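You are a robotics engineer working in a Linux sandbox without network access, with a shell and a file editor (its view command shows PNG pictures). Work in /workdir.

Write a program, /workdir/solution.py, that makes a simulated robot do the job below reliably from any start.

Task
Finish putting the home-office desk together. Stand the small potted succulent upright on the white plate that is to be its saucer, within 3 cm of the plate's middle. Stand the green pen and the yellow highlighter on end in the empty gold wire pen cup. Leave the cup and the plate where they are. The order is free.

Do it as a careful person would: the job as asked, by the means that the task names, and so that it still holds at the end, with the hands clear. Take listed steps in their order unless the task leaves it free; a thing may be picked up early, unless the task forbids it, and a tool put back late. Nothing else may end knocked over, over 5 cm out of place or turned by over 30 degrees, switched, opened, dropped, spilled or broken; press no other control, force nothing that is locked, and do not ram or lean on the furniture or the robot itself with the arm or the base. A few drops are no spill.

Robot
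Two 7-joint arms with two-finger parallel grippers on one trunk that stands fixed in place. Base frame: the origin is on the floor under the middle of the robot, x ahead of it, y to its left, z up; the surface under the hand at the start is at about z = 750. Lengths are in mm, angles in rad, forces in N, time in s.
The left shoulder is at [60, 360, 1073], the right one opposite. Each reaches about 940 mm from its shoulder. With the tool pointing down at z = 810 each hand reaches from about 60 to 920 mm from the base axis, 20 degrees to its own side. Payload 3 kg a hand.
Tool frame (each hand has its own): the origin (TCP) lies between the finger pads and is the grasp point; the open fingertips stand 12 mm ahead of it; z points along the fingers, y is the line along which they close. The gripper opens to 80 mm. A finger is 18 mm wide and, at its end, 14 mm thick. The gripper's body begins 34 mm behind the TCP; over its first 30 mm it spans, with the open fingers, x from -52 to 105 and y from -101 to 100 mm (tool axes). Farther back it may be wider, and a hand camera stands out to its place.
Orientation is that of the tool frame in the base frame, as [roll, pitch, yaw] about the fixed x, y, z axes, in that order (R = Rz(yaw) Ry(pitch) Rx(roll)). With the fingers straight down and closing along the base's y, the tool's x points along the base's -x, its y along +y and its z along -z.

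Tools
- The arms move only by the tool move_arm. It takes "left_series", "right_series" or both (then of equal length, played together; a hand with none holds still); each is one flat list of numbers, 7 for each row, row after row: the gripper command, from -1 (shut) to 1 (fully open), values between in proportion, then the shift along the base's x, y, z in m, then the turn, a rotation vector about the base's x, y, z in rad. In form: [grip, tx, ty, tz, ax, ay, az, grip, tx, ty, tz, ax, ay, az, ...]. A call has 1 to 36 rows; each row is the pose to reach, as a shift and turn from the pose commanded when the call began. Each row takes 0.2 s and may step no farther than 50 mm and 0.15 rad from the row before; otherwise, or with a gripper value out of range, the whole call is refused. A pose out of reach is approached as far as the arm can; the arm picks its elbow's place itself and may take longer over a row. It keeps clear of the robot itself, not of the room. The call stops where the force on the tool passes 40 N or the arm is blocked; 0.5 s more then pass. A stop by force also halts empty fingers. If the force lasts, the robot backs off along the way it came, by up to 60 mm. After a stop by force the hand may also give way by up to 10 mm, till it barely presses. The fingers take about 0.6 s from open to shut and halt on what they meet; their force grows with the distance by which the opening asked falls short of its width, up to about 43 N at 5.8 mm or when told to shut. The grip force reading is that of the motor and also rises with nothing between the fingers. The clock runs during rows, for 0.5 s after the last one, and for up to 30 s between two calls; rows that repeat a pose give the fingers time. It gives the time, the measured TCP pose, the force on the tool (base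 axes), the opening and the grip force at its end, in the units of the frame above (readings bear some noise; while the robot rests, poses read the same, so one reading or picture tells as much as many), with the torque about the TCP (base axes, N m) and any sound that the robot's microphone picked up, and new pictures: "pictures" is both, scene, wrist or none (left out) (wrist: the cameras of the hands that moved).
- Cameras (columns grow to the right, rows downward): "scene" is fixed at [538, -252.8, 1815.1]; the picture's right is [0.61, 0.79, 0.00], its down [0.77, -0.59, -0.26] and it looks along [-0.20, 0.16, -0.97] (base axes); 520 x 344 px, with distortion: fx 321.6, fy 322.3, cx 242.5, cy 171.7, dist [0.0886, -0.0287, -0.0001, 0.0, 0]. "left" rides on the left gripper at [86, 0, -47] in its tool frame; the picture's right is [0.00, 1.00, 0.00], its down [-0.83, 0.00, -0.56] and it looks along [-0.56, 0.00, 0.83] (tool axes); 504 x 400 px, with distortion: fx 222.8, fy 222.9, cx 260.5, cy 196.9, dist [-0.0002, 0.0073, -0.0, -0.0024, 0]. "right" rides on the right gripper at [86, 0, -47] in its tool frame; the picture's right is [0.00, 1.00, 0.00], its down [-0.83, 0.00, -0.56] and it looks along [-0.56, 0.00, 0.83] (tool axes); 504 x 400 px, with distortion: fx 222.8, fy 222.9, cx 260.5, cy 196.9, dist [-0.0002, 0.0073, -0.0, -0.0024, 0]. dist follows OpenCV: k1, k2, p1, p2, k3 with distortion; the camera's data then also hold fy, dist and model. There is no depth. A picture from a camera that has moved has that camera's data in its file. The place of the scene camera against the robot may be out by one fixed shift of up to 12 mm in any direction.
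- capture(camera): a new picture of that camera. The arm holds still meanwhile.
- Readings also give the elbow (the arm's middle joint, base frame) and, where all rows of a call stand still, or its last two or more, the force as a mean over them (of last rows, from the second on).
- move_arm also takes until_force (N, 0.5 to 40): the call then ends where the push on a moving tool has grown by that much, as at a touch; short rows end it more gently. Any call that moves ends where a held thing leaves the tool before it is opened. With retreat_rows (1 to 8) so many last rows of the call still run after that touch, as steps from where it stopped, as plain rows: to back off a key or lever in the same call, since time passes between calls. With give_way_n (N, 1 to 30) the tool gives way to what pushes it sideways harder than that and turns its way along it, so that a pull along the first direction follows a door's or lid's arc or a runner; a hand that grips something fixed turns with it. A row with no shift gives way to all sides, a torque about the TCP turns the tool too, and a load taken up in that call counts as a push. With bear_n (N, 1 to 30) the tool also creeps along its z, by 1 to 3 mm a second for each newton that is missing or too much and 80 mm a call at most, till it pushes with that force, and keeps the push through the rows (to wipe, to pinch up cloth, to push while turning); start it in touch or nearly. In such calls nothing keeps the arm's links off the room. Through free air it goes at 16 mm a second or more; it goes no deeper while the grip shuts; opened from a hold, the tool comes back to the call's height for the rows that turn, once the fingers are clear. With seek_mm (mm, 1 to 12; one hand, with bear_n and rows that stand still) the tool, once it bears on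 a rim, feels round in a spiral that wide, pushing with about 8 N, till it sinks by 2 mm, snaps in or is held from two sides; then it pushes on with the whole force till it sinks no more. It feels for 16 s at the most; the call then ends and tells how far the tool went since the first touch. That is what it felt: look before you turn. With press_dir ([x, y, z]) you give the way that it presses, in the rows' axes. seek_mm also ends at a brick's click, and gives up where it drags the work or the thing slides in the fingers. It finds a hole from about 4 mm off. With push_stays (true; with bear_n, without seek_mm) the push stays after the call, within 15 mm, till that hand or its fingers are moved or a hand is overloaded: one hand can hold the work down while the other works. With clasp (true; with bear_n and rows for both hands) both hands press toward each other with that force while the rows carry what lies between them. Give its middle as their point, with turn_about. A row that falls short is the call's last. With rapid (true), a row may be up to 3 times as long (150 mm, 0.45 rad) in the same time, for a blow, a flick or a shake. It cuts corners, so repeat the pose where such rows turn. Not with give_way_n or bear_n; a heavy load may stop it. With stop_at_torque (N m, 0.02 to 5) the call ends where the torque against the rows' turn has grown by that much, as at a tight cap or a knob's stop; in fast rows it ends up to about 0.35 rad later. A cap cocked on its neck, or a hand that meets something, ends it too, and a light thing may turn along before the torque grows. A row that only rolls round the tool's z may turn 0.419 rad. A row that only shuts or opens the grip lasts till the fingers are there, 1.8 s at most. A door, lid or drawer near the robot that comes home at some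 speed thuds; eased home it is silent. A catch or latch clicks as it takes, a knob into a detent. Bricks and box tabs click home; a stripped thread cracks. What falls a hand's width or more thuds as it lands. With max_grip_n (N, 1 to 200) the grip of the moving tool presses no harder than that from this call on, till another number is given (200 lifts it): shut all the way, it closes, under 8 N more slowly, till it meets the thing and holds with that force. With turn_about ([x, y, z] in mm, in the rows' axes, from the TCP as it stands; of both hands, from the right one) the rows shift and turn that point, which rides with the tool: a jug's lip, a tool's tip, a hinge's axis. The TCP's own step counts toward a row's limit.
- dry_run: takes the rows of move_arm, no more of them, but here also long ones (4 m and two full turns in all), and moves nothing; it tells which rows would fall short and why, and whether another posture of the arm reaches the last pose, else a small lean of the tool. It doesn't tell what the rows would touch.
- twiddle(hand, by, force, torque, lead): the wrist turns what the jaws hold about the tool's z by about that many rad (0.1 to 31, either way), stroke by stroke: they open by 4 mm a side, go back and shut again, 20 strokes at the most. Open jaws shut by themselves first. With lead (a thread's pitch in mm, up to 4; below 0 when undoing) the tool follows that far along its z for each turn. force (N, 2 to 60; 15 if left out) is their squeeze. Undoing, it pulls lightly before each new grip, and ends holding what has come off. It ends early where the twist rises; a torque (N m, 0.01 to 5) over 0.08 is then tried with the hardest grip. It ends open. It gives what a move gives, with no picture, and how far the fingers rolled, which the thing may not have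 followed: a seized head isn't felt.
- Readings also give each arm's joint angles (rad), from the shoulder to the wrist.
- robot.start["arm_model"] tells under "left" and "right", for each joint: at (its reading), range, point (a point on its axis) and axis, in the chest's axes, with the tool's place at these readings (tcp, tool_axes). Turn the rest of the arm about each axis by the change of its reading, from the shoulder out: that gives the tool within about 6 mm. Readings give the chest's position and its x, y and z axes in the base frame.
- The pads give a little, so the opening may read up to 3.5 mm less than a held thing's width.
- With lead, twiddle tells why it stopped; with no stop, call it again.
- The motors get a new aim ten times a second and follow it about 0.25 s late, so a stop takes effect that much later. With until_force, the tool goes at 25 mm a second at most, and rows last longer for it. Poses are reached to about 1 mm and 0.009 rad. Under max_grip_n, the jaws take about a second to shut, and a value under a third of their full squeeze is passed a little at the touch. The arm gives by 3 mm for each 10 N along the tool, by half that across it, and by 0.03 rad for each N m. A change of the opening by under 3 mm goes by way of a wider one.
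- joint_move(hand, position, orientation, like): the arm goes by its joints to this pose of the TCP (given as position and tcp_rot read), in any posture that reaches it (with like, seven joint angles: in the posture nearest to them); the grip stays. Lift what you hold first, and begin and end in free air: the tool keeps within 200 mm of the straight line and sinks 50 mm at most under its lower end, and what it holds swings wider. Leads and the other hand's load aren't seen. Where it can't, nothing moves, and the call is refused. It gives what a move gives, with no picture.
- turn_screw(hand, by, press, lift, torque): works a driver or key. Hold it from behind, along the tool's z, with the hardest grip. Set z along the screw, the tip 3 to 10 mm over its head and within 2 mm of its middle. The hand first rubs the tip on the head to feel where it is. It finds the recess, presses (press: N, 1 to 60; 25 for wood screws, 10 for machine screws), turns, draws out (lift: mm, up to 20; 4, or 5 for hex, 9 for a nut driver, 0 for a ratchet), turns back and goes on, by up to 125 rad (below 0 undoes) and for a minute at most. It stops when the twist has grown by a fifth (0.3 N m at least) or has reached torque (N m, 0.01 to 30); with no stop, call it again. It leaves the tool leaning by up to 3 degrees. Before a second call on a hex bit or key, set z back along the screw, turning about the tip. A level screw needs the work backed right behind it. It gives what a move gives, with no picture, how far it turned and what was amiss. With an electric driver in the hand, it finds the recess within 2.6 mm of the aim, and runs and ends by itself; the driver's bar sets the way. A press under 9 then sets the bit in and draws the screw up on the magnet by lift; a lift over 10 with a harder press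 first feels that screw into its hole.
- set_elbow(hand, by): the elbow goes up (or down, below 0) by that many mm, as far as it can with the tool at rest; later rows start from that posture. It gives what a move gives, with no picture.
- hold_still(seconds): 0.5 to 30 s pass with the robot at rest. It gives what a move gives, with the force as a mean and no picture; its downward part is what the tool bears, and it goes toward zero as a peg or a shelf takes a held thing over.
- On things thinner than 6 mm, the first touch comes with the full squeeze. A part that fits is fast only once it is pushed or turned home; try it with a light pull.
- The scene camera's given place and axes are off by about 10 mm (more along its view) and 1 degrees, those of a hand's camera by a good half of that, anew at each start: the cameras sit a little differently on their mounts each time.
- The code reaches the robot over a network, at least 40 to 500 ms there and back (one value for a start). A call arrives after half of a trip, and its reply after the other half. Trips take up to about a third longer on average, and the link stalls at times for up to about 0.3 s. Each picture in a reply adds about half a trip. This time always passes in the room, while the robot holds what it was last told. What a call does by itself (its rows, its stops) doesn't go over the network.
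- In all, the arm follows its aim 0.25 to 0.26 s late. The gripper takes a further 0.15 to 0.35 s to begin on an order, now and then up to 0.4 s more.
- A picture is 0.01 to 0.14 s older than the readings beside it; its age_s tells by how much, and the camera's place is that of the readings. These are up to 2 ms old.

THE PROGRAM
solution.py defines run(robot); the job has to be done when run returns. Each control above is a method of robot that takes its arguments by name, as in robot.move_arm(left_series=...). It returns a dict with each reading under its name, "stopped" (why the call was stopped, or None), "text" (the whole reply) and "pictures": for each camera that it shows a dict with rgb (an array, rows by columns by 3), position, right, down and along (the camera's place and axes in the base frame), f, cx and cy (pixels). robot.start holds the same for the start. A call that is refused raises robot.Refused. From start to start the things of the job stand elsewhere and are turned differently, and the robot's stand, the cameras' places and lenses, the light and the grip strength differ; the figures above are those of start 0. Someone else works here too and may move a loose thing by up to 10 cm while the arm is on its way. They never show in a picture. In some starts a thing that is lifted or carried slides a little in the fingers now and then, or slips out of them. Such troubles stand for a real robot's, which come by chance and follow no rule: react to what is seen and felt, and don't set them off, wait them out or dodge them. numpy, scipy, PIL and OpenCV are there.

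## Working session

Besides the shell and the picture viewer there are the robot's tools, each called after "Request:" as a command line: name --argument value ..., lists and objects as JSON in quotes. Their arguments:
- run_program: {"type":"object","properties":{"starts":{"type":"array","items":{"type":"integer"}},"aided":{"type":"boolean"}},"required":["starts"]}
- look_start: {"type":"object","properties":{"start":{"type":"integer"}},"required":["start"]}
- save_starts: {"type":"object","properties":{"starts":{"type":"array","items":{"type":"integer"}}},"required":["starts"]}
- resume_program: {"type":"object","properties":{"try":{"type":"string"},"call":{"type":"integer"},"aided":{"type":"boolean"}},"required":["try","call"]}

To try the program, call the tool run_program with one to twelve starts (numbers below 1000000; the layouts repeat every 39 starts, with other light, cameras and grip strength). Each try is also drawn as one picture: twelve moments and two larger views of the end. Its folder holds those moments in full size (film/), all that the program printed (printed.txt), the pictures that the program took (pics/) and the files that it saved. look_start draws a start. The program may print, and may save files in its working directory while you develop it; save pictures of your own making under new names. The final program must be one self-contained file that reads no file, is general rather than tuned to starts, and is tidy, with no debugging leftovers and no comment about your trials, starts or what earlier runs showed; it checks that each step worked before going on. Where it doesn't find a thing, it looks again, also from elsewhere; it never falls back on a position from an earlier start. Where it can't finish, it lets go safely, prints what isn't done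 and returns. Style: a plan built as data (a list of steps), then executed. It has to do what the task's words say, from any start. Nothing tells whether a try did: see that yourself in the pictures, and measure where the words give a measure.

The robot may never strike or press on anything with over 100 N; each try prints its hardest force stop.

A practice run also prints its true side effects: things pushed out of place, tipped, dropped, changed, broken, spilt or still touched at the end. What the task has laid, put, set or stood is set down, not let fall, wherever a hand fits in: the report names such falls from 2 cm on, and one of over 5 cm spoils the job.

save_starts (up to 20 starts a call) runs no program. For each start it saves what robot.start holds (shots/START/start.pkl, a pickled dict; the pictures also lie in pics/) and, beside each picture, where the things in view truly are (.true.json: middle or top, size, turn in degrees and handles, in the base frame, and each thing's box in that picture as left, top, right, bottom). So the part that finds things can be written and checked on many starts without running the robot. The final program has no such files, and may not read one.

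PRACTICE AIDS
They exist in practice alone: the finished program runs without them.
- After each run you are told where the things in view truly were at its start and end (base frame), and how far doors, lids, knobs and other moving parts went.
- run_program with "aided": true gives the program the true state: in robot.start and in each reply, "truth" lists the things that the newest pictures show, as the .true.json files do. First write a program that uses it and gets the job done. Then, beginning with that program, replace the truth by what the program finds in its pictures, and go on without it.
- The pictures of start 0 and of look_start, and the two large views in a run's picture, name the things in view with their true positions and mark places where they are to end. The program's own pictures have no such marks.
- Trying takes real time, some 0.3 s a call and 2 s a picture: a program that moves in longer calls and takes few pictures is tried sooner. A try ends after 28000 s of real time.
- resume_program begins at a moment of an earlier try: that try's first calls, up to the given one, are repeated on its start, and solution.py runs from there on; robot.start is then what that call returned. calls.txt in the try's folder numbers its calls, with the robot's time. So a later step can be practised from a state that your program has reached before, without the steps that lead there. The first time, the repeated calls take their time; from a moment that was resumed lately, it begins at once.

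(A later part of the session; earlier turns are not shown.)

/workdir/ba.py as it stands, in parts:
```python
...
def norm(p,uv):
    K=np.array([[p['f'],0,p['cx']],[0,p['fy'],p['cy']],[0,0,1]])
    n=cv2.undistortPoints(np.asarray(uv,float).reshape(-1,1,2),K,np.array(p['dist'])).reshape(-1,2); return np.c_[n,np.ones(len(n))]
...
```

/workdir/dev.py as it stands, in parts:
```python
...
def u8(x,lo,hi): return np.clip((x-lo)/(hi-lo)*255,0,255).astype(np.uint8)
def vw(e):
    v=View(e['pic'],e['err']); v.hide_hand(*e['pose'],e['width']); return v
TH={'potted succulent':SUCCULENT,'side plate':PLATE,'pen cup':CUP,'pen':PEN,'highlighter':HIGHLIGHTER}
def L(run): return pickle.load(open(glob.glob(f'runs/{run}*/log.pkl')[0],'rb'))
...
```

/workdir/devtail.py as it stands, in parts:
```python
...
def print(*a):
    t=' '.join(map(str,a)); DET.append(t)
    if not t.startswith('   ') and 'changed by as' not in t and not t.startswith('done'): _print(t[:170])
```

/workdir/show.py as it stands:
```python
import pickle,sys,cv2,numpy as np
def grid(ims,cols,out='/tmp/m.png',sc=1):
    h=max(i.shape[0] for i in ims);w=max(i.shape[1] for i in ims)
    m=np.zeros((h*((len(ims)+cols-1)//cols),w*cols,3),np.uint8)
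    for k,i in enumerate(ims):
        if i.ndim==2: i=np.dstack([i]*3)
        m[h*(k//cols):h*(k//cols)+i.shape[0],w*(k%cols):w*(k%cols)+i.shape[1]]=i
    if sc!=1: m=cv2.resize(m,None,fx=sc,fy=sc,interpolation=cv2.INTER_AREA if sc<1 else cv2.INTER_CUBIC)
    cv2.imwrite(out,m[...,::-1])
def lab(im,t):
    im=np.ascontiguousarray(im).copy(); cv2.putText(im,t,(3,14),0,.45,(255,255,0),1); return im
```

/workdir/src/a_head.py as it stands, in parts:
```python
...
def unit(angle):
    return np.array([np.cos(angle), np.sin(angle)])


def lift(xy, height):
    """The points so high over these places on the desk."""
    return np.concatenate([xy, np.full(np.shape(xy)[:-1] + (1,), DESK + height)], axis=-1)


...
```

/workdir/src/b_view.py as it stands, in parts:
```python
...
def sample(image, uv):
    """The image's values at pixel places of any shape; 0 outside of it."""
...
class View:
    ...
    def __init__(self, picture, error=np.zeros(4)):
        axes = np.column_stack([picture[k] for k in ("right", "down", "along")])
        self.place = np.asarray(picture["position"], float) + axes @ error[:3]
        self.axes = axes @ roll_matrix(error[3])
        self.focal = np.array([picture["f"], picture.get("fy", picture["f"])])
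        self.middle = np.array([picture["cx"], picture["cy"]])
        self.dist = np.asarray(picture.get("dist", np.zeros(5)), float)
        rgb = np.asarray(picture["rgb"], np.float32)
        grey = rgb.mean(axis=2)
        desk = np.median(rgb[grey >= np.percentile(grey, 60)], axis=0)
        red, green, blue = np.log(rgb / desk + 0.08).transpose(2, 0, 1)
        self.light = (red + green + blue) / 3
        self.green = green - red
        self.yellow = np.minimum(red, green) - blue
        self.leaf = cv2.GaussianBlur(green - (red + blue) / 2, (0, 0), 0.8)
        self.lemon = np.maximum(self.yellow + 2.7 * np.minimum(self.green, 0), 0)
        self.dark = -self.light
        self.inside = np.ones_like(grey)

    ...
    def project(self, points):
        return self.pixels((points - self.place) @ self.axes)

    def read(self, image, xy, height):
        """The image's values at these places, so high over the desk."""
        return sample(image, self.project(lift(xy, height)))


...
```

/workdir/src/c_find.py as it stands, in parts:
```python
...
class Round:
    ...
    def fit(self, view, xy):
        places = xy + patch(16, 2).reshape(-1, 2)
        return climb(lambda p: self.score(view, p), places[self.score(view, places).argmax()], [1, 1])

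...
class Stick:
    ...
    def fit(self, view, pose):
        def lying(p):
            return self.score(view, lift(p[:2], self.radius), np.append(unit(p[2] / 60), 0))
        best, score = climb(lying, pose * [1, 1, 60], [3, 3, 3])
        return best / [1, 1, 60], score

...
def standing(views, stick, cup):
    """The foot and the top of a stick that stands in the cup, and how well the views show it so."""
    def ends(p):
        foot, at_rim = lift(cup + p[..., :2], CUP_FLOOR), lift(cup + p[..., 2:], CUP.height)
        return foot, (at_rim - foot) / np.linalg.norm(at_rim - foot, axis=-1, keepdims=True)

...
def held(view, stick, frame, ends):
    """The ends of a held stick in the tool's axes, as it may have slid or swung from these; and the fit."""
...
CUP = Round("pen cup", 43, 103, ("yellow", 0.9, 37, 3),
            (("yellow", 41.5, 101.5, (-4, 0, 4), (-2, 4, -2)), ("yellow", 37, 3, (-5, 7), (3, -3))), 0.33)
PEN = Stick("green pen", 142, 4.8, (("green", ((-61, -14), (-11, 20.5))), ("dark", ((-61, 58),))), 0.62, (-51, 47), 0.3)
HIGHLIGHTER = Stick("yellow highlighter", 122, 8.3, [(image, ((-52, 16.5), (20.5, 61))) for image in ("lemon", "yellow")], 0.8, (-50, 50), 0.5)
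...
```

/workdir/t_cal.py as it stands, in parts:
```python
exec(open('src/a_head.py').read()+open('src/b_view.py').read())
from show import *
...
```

View /tmp/m.png

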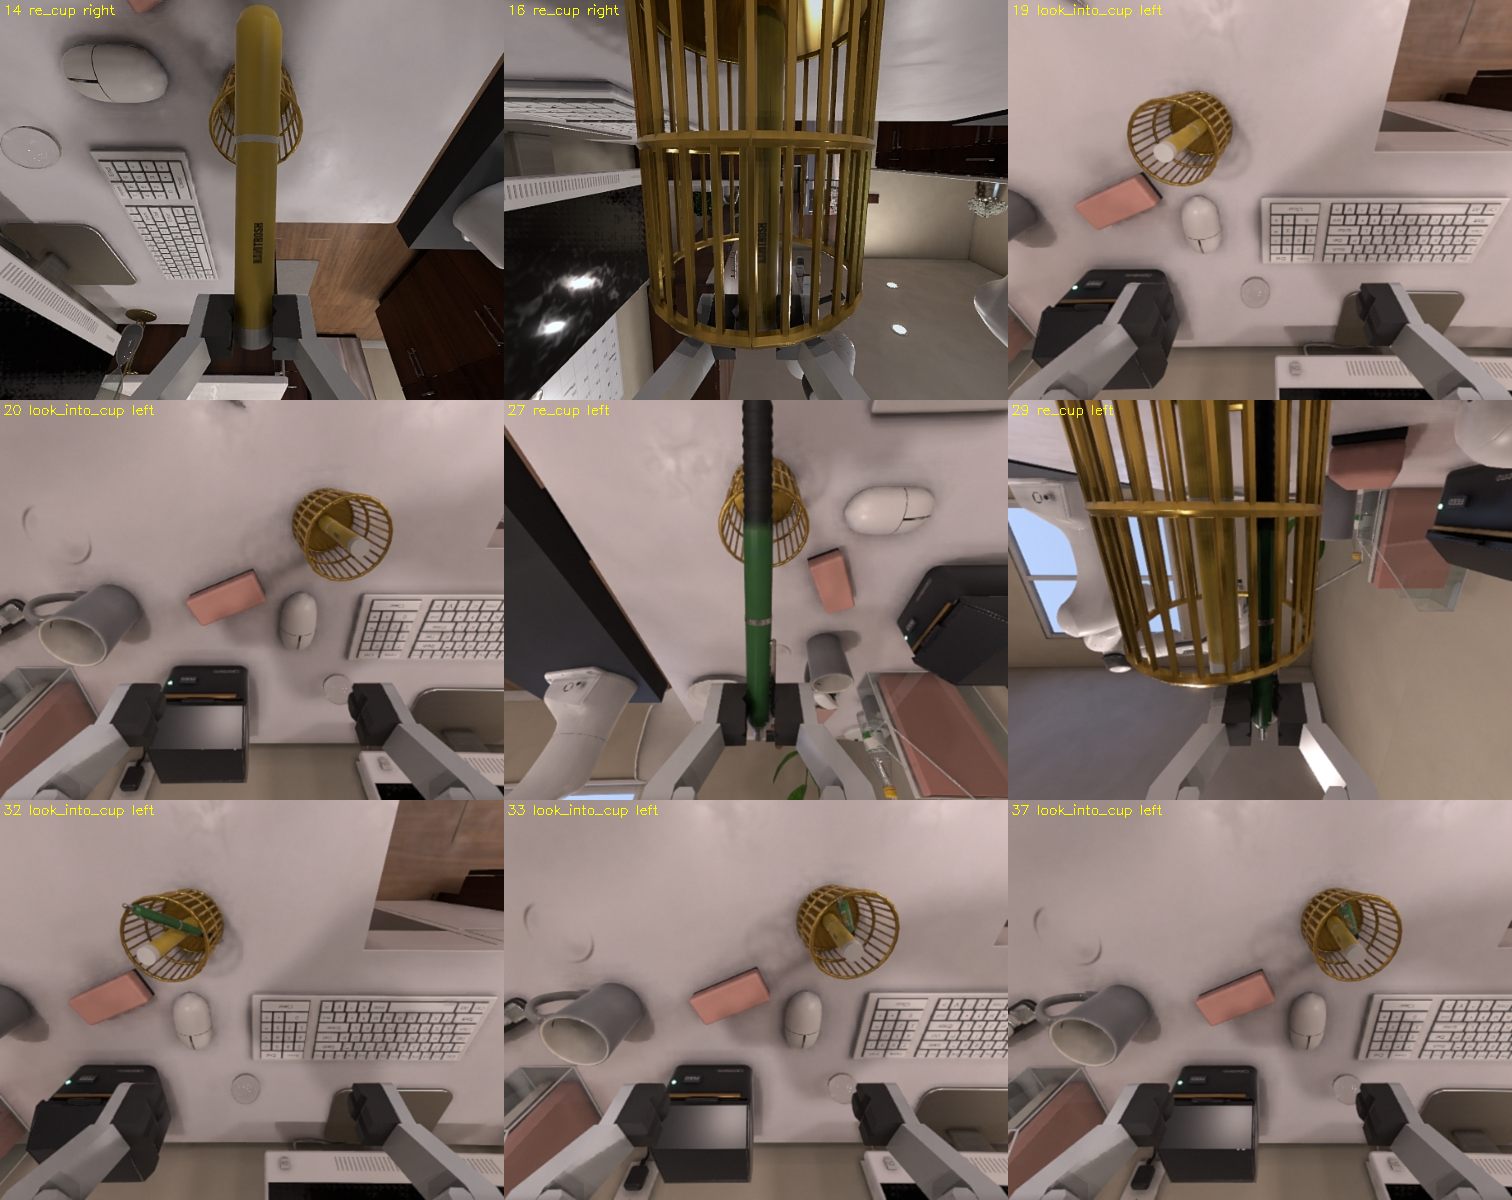

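```bash
cd /workdir && cat > t5.py <<'E'
from dev import *
import sys
for run in sys.argv[1:]:
  log=L(run)
  idx=[i for i,e in enumerate(log) if e['tag']=='look_into_cup']
  groups=[]
  for i in idx:
    if groups and groups[-1][-1]==i-1: groups[-1].append(i)
    else: groups.append([i])
  for g in groups:
    vs=[vw(log[i]) for i in g]; T=log[g[-1]]['T']; c0=np.array(T['pen cup']['centre'][:2])
    cup=np.mean([CUP.fit(v,c0)[0] for v in vs],0)
    out=f'{run} {g[0]} cup{cup-c0}'
    for k in ['highlighter','pen']:
      t=time.time(); ends,fit=standing(vs,TH[k],cup); c=np.array(T[k]['centre']); inn=np.linalg.norm(c[:2]-c0)<40
      lean=np.degrees(np.arccos((ends[1,2]-ends[0,2])/TH[k].length)); ft=T[k]['foot_top_z']
      out+=f" | {k[:3]} {'IN ' if inn else 'out'} {fit:.2f}"+(f" err{ends.mean(0)-c} lean {lean:.0f} true h {ft[1]-ft[0]:.0f} yaw {T[k]['yaw']:.0f} tilt {T[k]['tilt']} off {c[:2]-c0}" if inn else '')
    print(out)
E
python t5.py 008_start8 008_start7 008_start3 008_start15; python - <<'E'
from dev import *
for run in ['008_start8','008_start7','008_start3','008_start15']:
  log=L(run)
  for i,e in enumerate(log):
    if e['tag']=='measure_hold':
      k='pen' if 'pen' in e['held'] else 'highlighter'; c=(np.array(e['T'][k]['centre'])-e['pose'][0])@e['pose'][1]
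      m,f=held(vw(e),TH[k],(*e['pose'],e['width']),e['ends'])
      print(run,i,k[:3],'true',c,'plan-true',e['ends'].mean(0)-c,'meas-true',m.mean(0)-c)
E
```

```text
008_start8 19 cup[-1.8  1.1] | hig IN  0.60 err[-5.7  0.1 -1.1] lean 4 true h 122 yaw 84 tilt 90 off [-1.  1.] | pen out 0.28
008_start8 32 cup[-2.9  0.9] | hig IN  0.59 err[-3.6  3.7 -1.6] lean 8 true h 124 yaw 122 tilt 94 off [ 2. -4.] | pen IN  0.67 err[-7.2 -3.3  3.9] lean 34 true h 123 yaw 46 tilt 59 off [-4.  8.]
008_start8 36 cup[-2.7  0.6] | hig IN  0.63 err[-3.4  2.8 -1.4] lean 6 true h 124 yaw 122 tilt 94 off [ 2. -4.] | pen IN  0.68 err[-7.4 -3.6  3.8] lean 34 true h 123 yaw 46 tilt 59 off [-4.  8.]
008_start7 24 cup[-1.3  0.5] | hig IN  0.57 err[ 8.3 15.3 -2.8] lean 14 true h 122 yaw -85 tilt 90 off [-2.  7.] | pen out 0.27
008_start7 37 cup[-1.3 -0.7] | hig IN  0.56 err[-3.2 -2.8 -1.2] lean 5 true h 122 yaw -85 tilt 90 off [-2.  7.] | pen IN  0.58 err[-2.   1.5 -0.8] lean 9 true h 142 yaw -86 tilt 101 off [  1. -28.]
008_start7 42 cup[-2.   0.4] | hig IN  0.57 err[ -1.4 -15.   -5.2] lean 21 true h 122 yaw -85 tilt 90 off [-2.  7.] | pen IN  0.58 err[-1.9  1.4 -1. ] lean 9 true h 142 yaw -86 tilt 101 off [  1. -28.]
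008_start7 47 cup[-1.6  0.3] | hig IN  0.57 err[ 7.8 14.9 -2.9] lean 15 true h 122 yaw -85 tilt 90 off [-2.  7.] | pen IN  0.58 err[-1.5  1.2 -1.2] lean 10 true h 142 yaw -86 tilt 101 off [  1. -28.]
008_start7 52 cup[-1.1  0.5] | hig IN  0.54 err[-2.8 -3.2 -1.1] lean 3 true h 122 yaw -85 tilt 90 off [-2.  7.] | pen IN  0.57 err[-1.9  2.  -0.6] lean 8 true h 142 yaw -86 tilt 101 off [  1. -28.]
008_start7 57 cup[-2.1 -0.2] | hig IN  0.57 err[-2.9 -3.5 -1.2] lean 4 true h 122 yaw -85 tilt 90 off [-2.  7.] | pen IN  0.56 err[-3.3  1.7 -1.9] lean 13 true h 142 yaw -86 tilt 101 off [  1. -28.]
008_start7 62 cup[-2.3  0. ] | hig IN  0.58 err[ 17.6 -11.8  -5.7] lean 23 true h 122 yaw -85 tilt 90 off [-2.  7.] | pen IN  0.57 err[-1.7  0.9 -1. ] lean 10 true h 142 yaw -86 tilt 101 off [  1. -28.]
008_start7 67 cup[-1.6 -0.5] | hig IN  0.54 err[-4.3 -0.4 -1. ] lean 0 true h 122 yaw -85 tilt 90 off [-2.  7.] | pen IN  0.57 err[-3.8  2.1 -2.2] lean 14 true h 142 yaw -86 tilt 101 off [  1. -28.]
008_start7 72 cup[-1.9 -0.6] | hig IN  0.59 err[15.8 -9.6 -6. ] lean 23 true h 122 yaw -85 tilt 90 off [-2.  7.] | pen IN  0.59 err[-1.6  1.3 -1. ] lean 10 true h 142 yaw -86 tilt 101 off [  1. -28.]
008_start3 23 cup[-1.2 -0.4] | hig IN  0.56 err[-1.2 -1.2 -1. ] lean 2 true h 122 yaw -56 tilt 90 off [-1.  1.] | pen out 0.30
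008_start3 36 cup[-1.  -0.2] | hig IN  0.59 err[14.5 20.3 -2.9] lean 14 true h 122 yaw -56 tilt 90 off [-1.  1.] | pen IN  0.62 err[-2.1  0.4 -1. ] lean 10 true h 143 yaw -139 tilt 97 off [12. 26.]
008_start3 40 cup[-0.9 -0.2] | hig IN  0.57 err[-0.9 -0.9 -1. ] lean 1 true h 122 yaw -56 tilt 90 off [-1.  1.] | pen IN  0.60 err[-2.4  0.3 -1. ] lean 10 true h 143 yaw -139 tilt 97 off [12. 26.]
008_start15 23 cup[0.8 1.5] | hig IN  0.53 err[ 1.3  1.3 -1. ] lean 2 true h 122 yaw -85 tilt 90 off [ 0. -1.] | pen out 0.31
008_start15 36 cup[0.8 1.6] | hig IN  0.52 err[ 12.  -17.3  -3. ] lean 15 true h 122 yaw -85 tilt 90 off [ 0. -1.] | pen IN  0.51 err[ 2.1  0.2 -1.3] lean 5 true h 143 yaw 81 tilt 97 off [ 0. 29.]
   held [ 1.1  0.4 -1.4 -0.6] 0.89
008_start8 12 hig true [43.4  0.8 32.3] plan-true [-2.5 -0.8 -0.6] meas-true [-2.2 -0.8  0.9]
   held [ 1.1  0.2 -1.6 -0.7] 0.89
008_start8 13 hig true [43.7  0.6 32.4] plan-true [-2.8 -0.6 -0.6] meas-true [-2.5 -0.6  0.8]
   held [ 0.9  0.2 -3.5  0.3] 0.88
008_start8 15 hig true [42.9  0.9 33.1] plan-true [-2.  -0.9 -1.4] meas-true [-2.5 -0.9  0.7]
   held [-0.5  0.4 -1.3  0.4] 0.74
008_start8 25 pen true [46.   0.5 24. ] plan-true [ 0.3 -0.5  0.3] meas-true [-0.5 -0.5  1.2]
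   held [-1.   0.9 -3.9  0.4] 0.83
008_start8 26 pen true [44.9  0.5 23.8] plan-true [ 1.4 -0.5  0.5] meas-true [-0.8 -0.5  2.8]
   held [-0.9  1.4 -4.   0. ] 0.82
008_start8 28 pen true [45.3  0.4 24. ] plan-true [ 1.  -0.4  0.4] meas-true [-1.4 -0.4  3.2]
   held [ 0.  -0.6 -0.8 -0.1] 0.87
008_start7 17 hig true [39.4 -0.9 29.7] plan-true [0.7 0.9 1.2] meas-true [0.1 0.9 2. ]
   held [ 0.5 -0.9 -2.4  0.1] 0.87
008_start7 18 hig true [39.3 -0.8 29.7] plan-true [0.8 0.8 1.1] meas-true [-0.9  0.8  2.6]
   held [ 0.3 -0.8 -2.8 -0. ] 0.8
008_start7 20 hig true [39.4 -1.  30. ] plan-true [0.7 1.  0.9] meas-true [-0.9  1.   2.5]
   held [-0.5  0.4  0.2  0.5] 0.77
008_start7 30 pen true [37.9 -1.4 29.7] plan-true [-0.4  1.4  0. ] meas-true [ 0.2  1.4 -0.2]
   held [0.6 0.2 1.2 0.1] 0.78
008_start7 31 pen true [37.6 -1.4 29.4] plan-true [-0.2  1.4  0.4] meas-true [-0.3  1.4 -0.5]
   held [ 0.5 -0.7 -2.9  1.4] 0.64
008_start7 33 pen true [37.7 -0.8 30.4] plan-true [-0.2  0.8 -0.7] meas-true [-1.8  0.8  0.8]
   held [-0.2  0.2  0.9  0.3] 0.92
008_start3 16 hig true [39.8 -0.5 29. ] plan-true [-0.   0.5  0.8] meas-true [0.5 0.5 0.3]
   held [ 0.  -0.1  0.5  0.4] 0.92
008_start3 17 hig true [38.7 -0.1 29.5] plan-true [1.1 0.1 0.3] meas-true [1.2 0.1 0.2]
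   held [-1.  -0.2  0.2  0.9] 0.9
008_start3 19 hig true [39.5 -0.5 29.5] plan-true [0.3 0.5 0.2] meas-true [1.1 0.5 0.8]
   held [-0.3  0.4 -8.1 -0.7] 0.82
008_start3 29 pen true [45.2  0.2 23.6] plan-true [ 0.1 -0.2  0.2] meas-true [-2.4 -0.2  4.1]
   held [-0.1  1.1 -7.5 -1.1] 0.87
008_start3 30 pen true [46.  -0.  24.1] plan-true [-0.6  0.  -0.3] meas-true [-3.   0.   4.1]
   held [-0.6  1.3 -5.5 -0.6] 0.78
008_start3 32 pen true [45.5 -0.1 23.8] plan-true [-0.1  0.1  0.1] meas-true [-2.5  0.1  3.5]
   held [-0.1 -0.2 -0.1 -0.6] 0.91
008_start15 16 hig true [39.9 -0.6 30.6] plan-true [-0.5  0.6  0.5] meas-true [-0.5  0.6  0.8]
   held [ 0.2 -0.3 -0.1 -0.3] 0.9
008_start15 17 hig true [39.9 -0.  31.4] plan-true [-0.5  0.  -0.3] meas-true [-0.8  0.  -0.1]
   held [-0.9 -0.3  0.1 -1.2] 0.86
008_start15 19 hig true [39.8 -0.1 31.1] plan-true [-0.4  0.1  0. ] meas-true [0.2 0.1 0.7]
   held [ 0.3  0.1  0.5 -0.6] 0.76
008_start15 29 pen true [38.5 -1.6 29.7] plan-true [-0.2  1.6  0.1] meas-true [-0.3  1.6 -0.2]
   held [-0.   0.2  0.8 -0.7] 0.8
008_start15 30 pen true [39.1 -1.7 29.6] plan-true [-0.8  1.7  0.3] meas-true [-0.5  1.7 -0.2]
   held [-0.2 -0.5 -2.4 -0.2] 0.82
008_start15 32 pen true [38.8 -1.6 29.7] plan-true [-0.5  1.6  0.2] meas-true [-1.3  1.6  1.6]
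```

```bash
cd /workdir && cat > t6.py <<'E'
from dev import *
ims=[]
for run,ii in [('008_start8',[32,33]),('008_start7',[37,38]),('008_start3',[36,37]),('008_start15',[36,37])]:
  log=L(run)
  for i in ii:
    e=log[i]; v=vw(e); c=np.array(e['T']['pen cup']['centre'][:2]); u=v.project(lift(c,85)).astype(int)
    def cr(a): 
        a=np.pad(a,[(80,80),(80,80)]+[(0,0)]*(a.ndim-2)); return cv2.resize(a[u[1]+10:u[1]+150,u[0]+10:u[0]+150],None,fx=2,fy=2,interpolation=cv2.INTER_CUBIC)
    ims+= [cr(e['pic']['rgb']),cr(u8(v.lemon,0,1.2)),cr(u8(v.green,-.5,.5))]
grid(ims,6,sc=.9)
E
python t6.py
```

```text
(no output)
```

View /tmp/m.png

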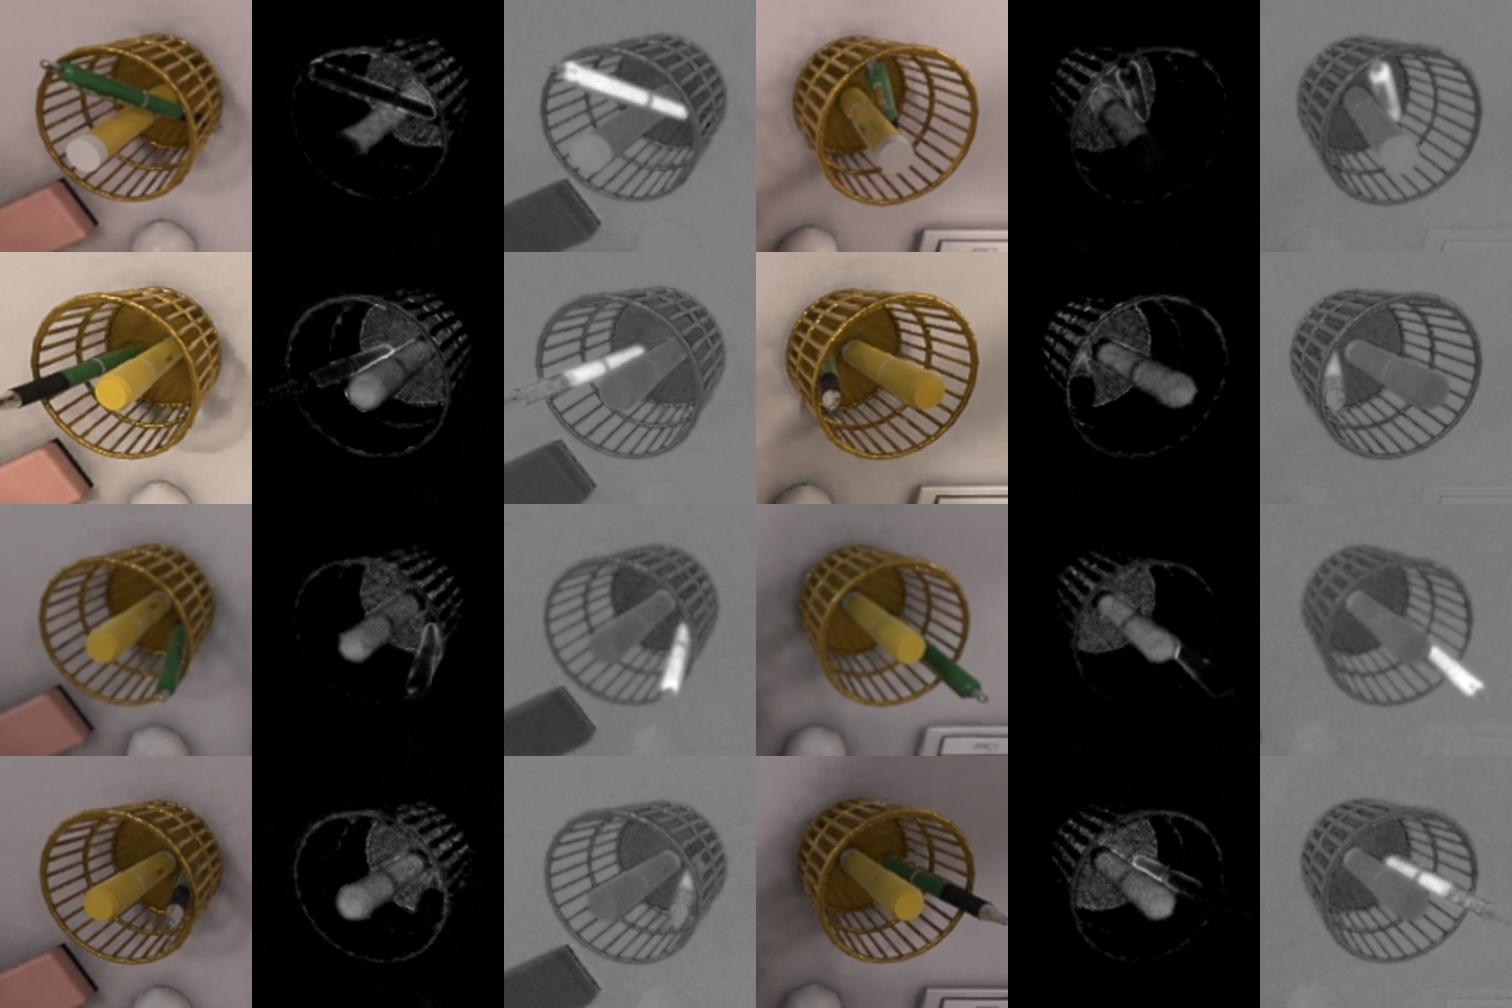

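```bash
cd /workdir && cat > t7.py <<'E'
from dev import *
np.set_printoptions(precision=2)
for run,ii in [('008_start8',[19,20]),('008_start7',[24,25]),('008_start3',[23,24]),('008_start15',[23,24])]:
  log=L(run)
  for i in ii:
    e=log[i]; v=vw(e); c=np.array(e['T']['pen cup']['centre'][:2]); h=np.array(e['T']['highlighter']['centre'][:2])
    f=lambda P: np.array([np.percentile(sample(getattr(v,n),v.project(P)),[15,50,85]) for n in ['light','green','yellow','lemon']]).ravel()
    away=(v.place[:2]-c); a0=np.arctan2(away[1],away[0])
    print(run,i,'hi ',f(np.array([lift(h,z) for z in range(25,105,3)])))
    print('      floor    ',f(lift(c+24*unit(a0+np.pi+np.r_[np.linspace(.7,1.5,12),-np.linspace(.7,1.5,12)]).T,3)))
    print('      rim      ',f(lift(c+41.5*unit(np.linspace(0,6.28,50)).T,101.5)))
E
python t7.py
```

```text
008_start8 19 hi  [-0.52 -0.47 -0.43 -0.15 -0.14 -0.13  0.58  0.73  0.76  0.23  0.34  0.37]
      floor     [-1.17 -1.13 -1.05 -0.26 -0.25 -0.24  0.8   0.85  0.88  0.15  0.17  0.21]
      rim       [-0.61 -0.35 -0.03 -0.17 -0.05 -0.02  0.02  0.09  0.6   0.    0.    0.15]
008_start8 20 hi  [-0.75 -0.71 -0.67 -0.14 -0.13 -0.12  0.47  0.58  0.61  0.14  0.22  0.28]
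      floor     [-1.12 -1.1  -1.06 -0.25 -0.25 -0.24  0.8   0.82  0.85  0.13  0.16  0.19]
      rim       [-0.65 -0.44 -0.22 -0.18 -0.12 -0.06  0.1   0.28  0.57  0.    0.    0.08]
008_start7 24 hi  [-0.57 -0.46 -0.41 -0.14 -0.13 -0.13  0.59  0.65  0.7   0.23  0.29  0.31]
      floor     [-1.1  -1.07 -1.03 -0.24 -0.23 -0.22  0.8   0.84  0.86  0.17  0.2   0.23]
      rim       [-0.59 -0.35 -0.03 -0.17 -0.07 -0.03  0.06  0.18  0.55  0.    0.    0.13]
008_start7 25 hi  [-0.64 -0.58 -0.56 -0.13 -0.12 -0.11  0.62  0.69  0.7   0.31  0.35  0.36]
      floor     [-1.13 -1.07 -1.04 -0.24 -0.22 -0.22  0.78  0.8   0.85  0.16  0.2   0.24]
      rim       [-0.62 -0.37 -0.17 -0.18 -0.08 -0.05  0.1   0.2   0.57  0.    0.    0.11]
008_start3 23 hi  [-0.57 -0.41 -0.37 -0.16 -0.16 -0.15  0.65  0.73  0.75  0.23  0.31  0.32]
      floor     [-1.07 -1.04 -1.   -0.26 -0.25 -0.25  0.87  0.93  0.96  0.2   0.23  0.27]
      rim       [-0.57 -0.37 -0.13 -0.18 -0.1  -0.05  0.09  0.23  0.61  0.    0.    0.14]
008_start3 24 hi  [-0.49 -0.45 -0.38 -0.1  -0.1  -0.08  0.65  0.73  0.75  0.41  0.46  0.5 ]
      floor     [-0.99 -0.96 -0.95 -0.24 -0.23 -0.21  0.81  0.85  0.89  0.21  0.24  0.29]
      rim       [-0.5  -0.25 -0.13 -0.15 -0.08 -0.05  0.08  0.18  0.56  0.    0.    0.15]
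008_start15 23 hi  [-0.58 -0.49 -0.43 -0.16 -0.15 -0.14  0.67  0.76  0.78  0.3   0.33  0.37]
      floor     [-1.05 -1.01 -0.96 -0.24 -0.23 -0.22  0.81  0.85  0.89  0.21  0.23  0.26]
      rim       [-0.72 -0.46  0.06 -0.18 -0.14 -0.02  0.02  0.37  0.64  0.    0.02  0.13]
008_start15 24 hi  [-0.49 -0.45 -0.44 -0.11 -0.1  -0.09  0.62  0.71  0.73  0.35  0.41  0.45]
      floor     [-1.05 -1.02 -0.98 -0.24 -0.24 -0.23  0.83  0.85  0.89  0.18  0.21  0.27]
      rim       [-0.81 -0.53 -0.19 -0.2  -0.14 -0.08  0.18  0.37  0.51  0.    0.    0.04]
```

```bash
cd /workdir && cp -r src src_v1 && python - <<'E'
import re
s=open('src/b_view.py').read()
s=s.replace("""        self.lemon = np.maximum(self.yellow + 2.7 * np.minimum(self.green, 0), 0)
""","""        self.emerald = np.maximum(self.green - 0.04, 0)
        self.lemon = np.maximum(self.yellow + 2.7 * np.minimum(self.green, 0) + np.minimum(self.light + 0.75, 0), 0)
""")
open('src/b_view.py','w').write(s)
s=open('src/c_find.py').read()
s=s.replace('(("green", ((-61, -14)','(("emerald", ((-61, -14)')
open('src/c_find.py','w').write(s)
E
sed -i 's/ true h {ft.*$/" if inn else '"''"')/' t5.py; python t5.py 008_start8 008_start7 008_start3 008_start15; cat t1.py
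```

```text
008_start8 19 cup[-1.8  1.1] | hig IN  0.81 err[-1.4  0.9 -1. ] lean 1 | pen out 0.00
008_start8 32 cup[-2.9  0.9] | hig IN  0.72 err[-2.2  2.6 -1.2] lean 5 | pen IN  0.60 err[-6.8 -3.8  3.7] lean 34
008_start8 36 cup[-2.7  0.6] | hig IN  0.72 err[-1.9  2.2 -1.2] lean 5 | pen IN  0.61 err[-7.  -4.1  3.6] lean 34
008_start7 24 cup[-1.3  0.5] | hig IN  0.76 err[-0.4 -0.5 -1. ] lean 1 | pen out 0.00
008_start7 37 cup[-1.3 -0.7] | hig IN  0.76 err[-1.2 -1.8 -1.1] lean 3 | pen IN  0.44 err[-1.9 -0.2 -0.9] lean 9
008_start7 42 cup[-2.   0.4] | hig IN  0.75 err[-0.6  0.1 -1. ] lean 1 | pen IN  0.46 err[-1.6 -0.4 -1.6] lean 12
008_start7 47 cup[-1.6  0.3] | hig IN  0.76 err[-1.  -0.5 -1. ] lean 1 | pen IN  0.43 err[-1.8 -0.7 -1.4] lean 11
008_start7 52 cup[-1.1  0.5] | hig IN  0.78 err[-0.6 -1.1 -1. ] lean 1 | pen IN  0.44 err[-1.9  0.3 -0.7] lean 8
008_start7 57 cup[-2.1 -0.2] | hig IN  0.76 err[-0.6 -0.3 -1. ] lean 1 | pen IN  0.42 err[-1.7 -0.7 -1.5] lean 12
008_start7 62 cup[-2.3  0. ] | hig IN  0.77 err[-1.  -0.7 -1. ] lean 2 | pen IN  0.44 err[-2.1  0.2 -0.7] lean 8
008_start7 67 cup[-1.6 -0.5] | hig IN  0.76 err[-0.8  0.2 -1. ] lean 1 | pen IN  0.46 err[-1.7 -0.5 -1.6] lean 12
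008_start7 72 cup[-1.9 -0.6] | hig IN  0.75 err[-0.8 -0.6 -1. ] lean 2 | pen IN  0.44 err[-1.7 -0.  -0.8] lean 9
008_start3 23 cup[-1.2 -0.4] | hig IN  0.81 err[-1.4 -0.7 -1. ] lean 2 | pen out 0.00
008_start3 36 cup[-1.  -0.2] | hig IN  0.81 err[-1.2 -0.9 -1. ] lean 2 | pen IN  0.59 err[-1.3  0.2 -0.8] lean 9
008_start3 40 cup[-0.9 -0.2] | hig IN  0.81 err[-0.4 -0.5 -1. ] lean 1 | pen IN  0.57 err[-1.3  0.3 -0.7] lean 8
008_start15 23 cup[0.8 1.5] | hig IN  0.80 err[ 0.8  1.3 -1. ] lean 2 | pen out 0.00
008_start15 36 cup[0.8 1.6] | hig IN  0.80 err[ 0.3  1.3 -1.1] lean 3 | pen IN  0.39 err[ 2.4  1.5 -1.2] lean 5
from dev import *
S=load(); n=sys.argv[1]; th=TH[n]; out=[]; t0=time.time()
for e in S:
    if e['tag'] in('half',) or n not in e['T']: continue
    if len(sys.argv)>2 and e['tag'] not in sys.argv[2:]: continue
    v=vw(e); t=e['T'][n]; c=np.array(t['centre'][:2])
    vis=v.read(v.inside,c+patch(30,10),t['size'][2]/2).mean()
    f=sorted(th.search(v),key=lambda a:-a[1])
    good=[a for a in f if np.linalg.norm(a[0][:2]-c)<(70 if isinstance(th,Stick) else 25)]; bad=[a for a in f if np.linalg.norm(a[0][:2]-c)>=(70 if isinstance(th,Stick) else 25)]
    d=good[0][0][:2]-c if good else np.full(2,np.nan)
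    dy=np.degrees(wrap(good[0][0][2]-np.radians(t['yaw']))) if good and isinstance(th,Stick) else 0
    out.append((e['s'],e['tag'],e['hand'],vis,good[0][1] if good else -1,bad[0][1] if bad else -1,*d,dy,np.linalg.norm(v.place-t['centre']),bad[0][0][:2] if bad else None))
print('time',(time.time()-t0)/len(out))

for k in sorted({o[1:3] for o in out}):
    a=np.array([o[3:10] for o in out if o[1:3]==k]); g=a[(a[:,0]>.9)]; gg=g[g[:,1]>th.sure]
    if len(g)>3: print(*k,len(g),len(gg),'good',np.round(np.percentile(g[:,1],[0,50])*100),'bad',round(a[:,2].max(),2), *(['mean',gg[:,3:6].mean(0),'max',abs(gg[:,3:6]).max(0)] if len(gg) else []))
for o in sorted(out,key=lambda o:-o[5])[:4]: print('BAD',o[:3],np.round(o[3:6],2)*100,o[10])
for o in sorted([o for o in out if o[3]>.9 and o[9]<450],key=lambda o:o[4])[:4]: print('LOW',o[:3],np.round(o[3:6],2)*100,np.array(o[6:10]))
```

```bash
cd /workdir && (python t1.py pen > /tmp/a.txt & python t1.py highlighter > /tmp/b.txt; wait); cat /tmp/a.txt /tmp/b.txt
```

```text
time 2.040279812672559
cup left 12 12 good [72. 83.] bad 0.36 mean [ 0.8  0.8 -0.2] max [5.8 4.2 1.4]
cup_lo left 12 12 good [69. 82.] bad 0.43 mean [0.6 0.8 0.1] max [4.  3.4 2.5]
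pen left 12 12 good [76. 87.] bad 0.43 mean [ 0.1  0.4 -0.6] max [3.2 2.5 3.4]
pot right 4 4 good [70. 82.] bad 0.39 mean [ 2.3  0.9 -0.9] max [7.5 1.8 2.1]
survey left 12 12 good [76. 85.] bad 0.33 mean [ 0.7 -1.  -0.4] max [6.5 5.1 3.3]
survey right 12 10 good [49. 84.] bad 0.38 mean [ 0.3 -0.3 -0.2] max [2.5 4.  1.9]
v1 right 4 4 good [72. 84.] bad 0.41 mean [ 0.1 -1.  -0.1] max [5.  4.  1.5]
v2 left 9 9 good [73. 80.] bad 0.38 mean [-1.3 -1.2 -0.6] max [4.7 3.2 1.8]
v3 left 5 5 good [78. 85.] bad 0.41 mean [ 0.8 -1.1 -0.5] max [4.  2.6 1.8]
v4 left 12 12 good [72. 85.] bad 0.34 mean [ 0.8 -0.4 -0.3] max [7.  4.7 2.3]
v4 right 12 10 good [36. 83.] bad 0.36 mean [ 0.6 -0.6 -0.1] max [2.8 3.9 1.8]
BAD (2, 'v3', 'right') [22. 60. 56.] [366.5 -47.7]
BAD (6, 'v3', 'right') [98. 89. 46.] [515.7 -21.1]
BAD (1, 'v3', 'right') [81. 54. 44.] [561.5  37.5]
BAD (3, 'pen', 'left') [100.  80.  43.] [ 599.1 -502.6]
LOW (1, 'v4', 'right') [100.  39.  20.] [ 53.7  -6.    0.8 442. ]
LOW (5, 'cup_lo', 'left') [100.  69.  27.] [ -2.4  -3.4  -0.3 375.7]
LOW (1, 'pot', 'right') [100.  70.  33.] [  7.5   0.5  -2.1 202.2]
LOW (0, 'cup_lo', 'left') [100.  70.  23.] [  2.8   2.8  -1.4 432.3]
time 1.8350842045802696
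highlighter left 12 12 good [89. 93.] bad 0.49 mean [-0.3 -0.2 -0.1] max [2.3 2.1 1.3]
survey left 12 12 good [92. 93.] bad 0.31 mean [ 0.3 -0.9 -0. ] max [2.9 6.4 1. ]
v1 left 12 12 good [90. 94.] bad 0.36 mean [ 0.7 -0.3 -0.1] max [3.2 2.8 1. ]
v2 left 12 12 good [92. 94.] bad 0.37 mean [-0.5 -0.2  0.1] max [2.1 4.1 1.1]
v3 left 11 11 good [92. 94.] bad 0.4 mean [-0.1 -0.8 -0. ] max [2.8 5.2 1. ]
v4 left 12 12 good [92. 94.] bad 0.35 mean [ 0.3 -0.5  0. ] max [2.1 4.8 0.8]
BAD (0, 'pot', 'right') [  13. -100.   56.] [602.6 318.2]
BAD (3, 'highlighter', 'left') [100.  95.  49.] [728.4 235.5]
BAD (1, 'v3', 'right') [   0. -100.   49.] [643.8 181.2]
BAD (4, 'pen', 'left') [   0. -100.   48.] [565.8 118.3]
LOW (7, 'pot_hi', 'right') [100.  87.  20.] [  3.3 -15.1 179.8 343.9]
LOW (22, 'pot_hi', 'right') [100.  88.  44.] [  1.2  -0.    0.2 413. ]
LOW (15, 'highlighter', 'left') [100.  89.  46.] [ -0.7  -1.1   0.3 216.1]
LOW (3, 'v1', 'left') [100.  90.  36.] [ -0.4  -1.4   0.5 386.6]
```

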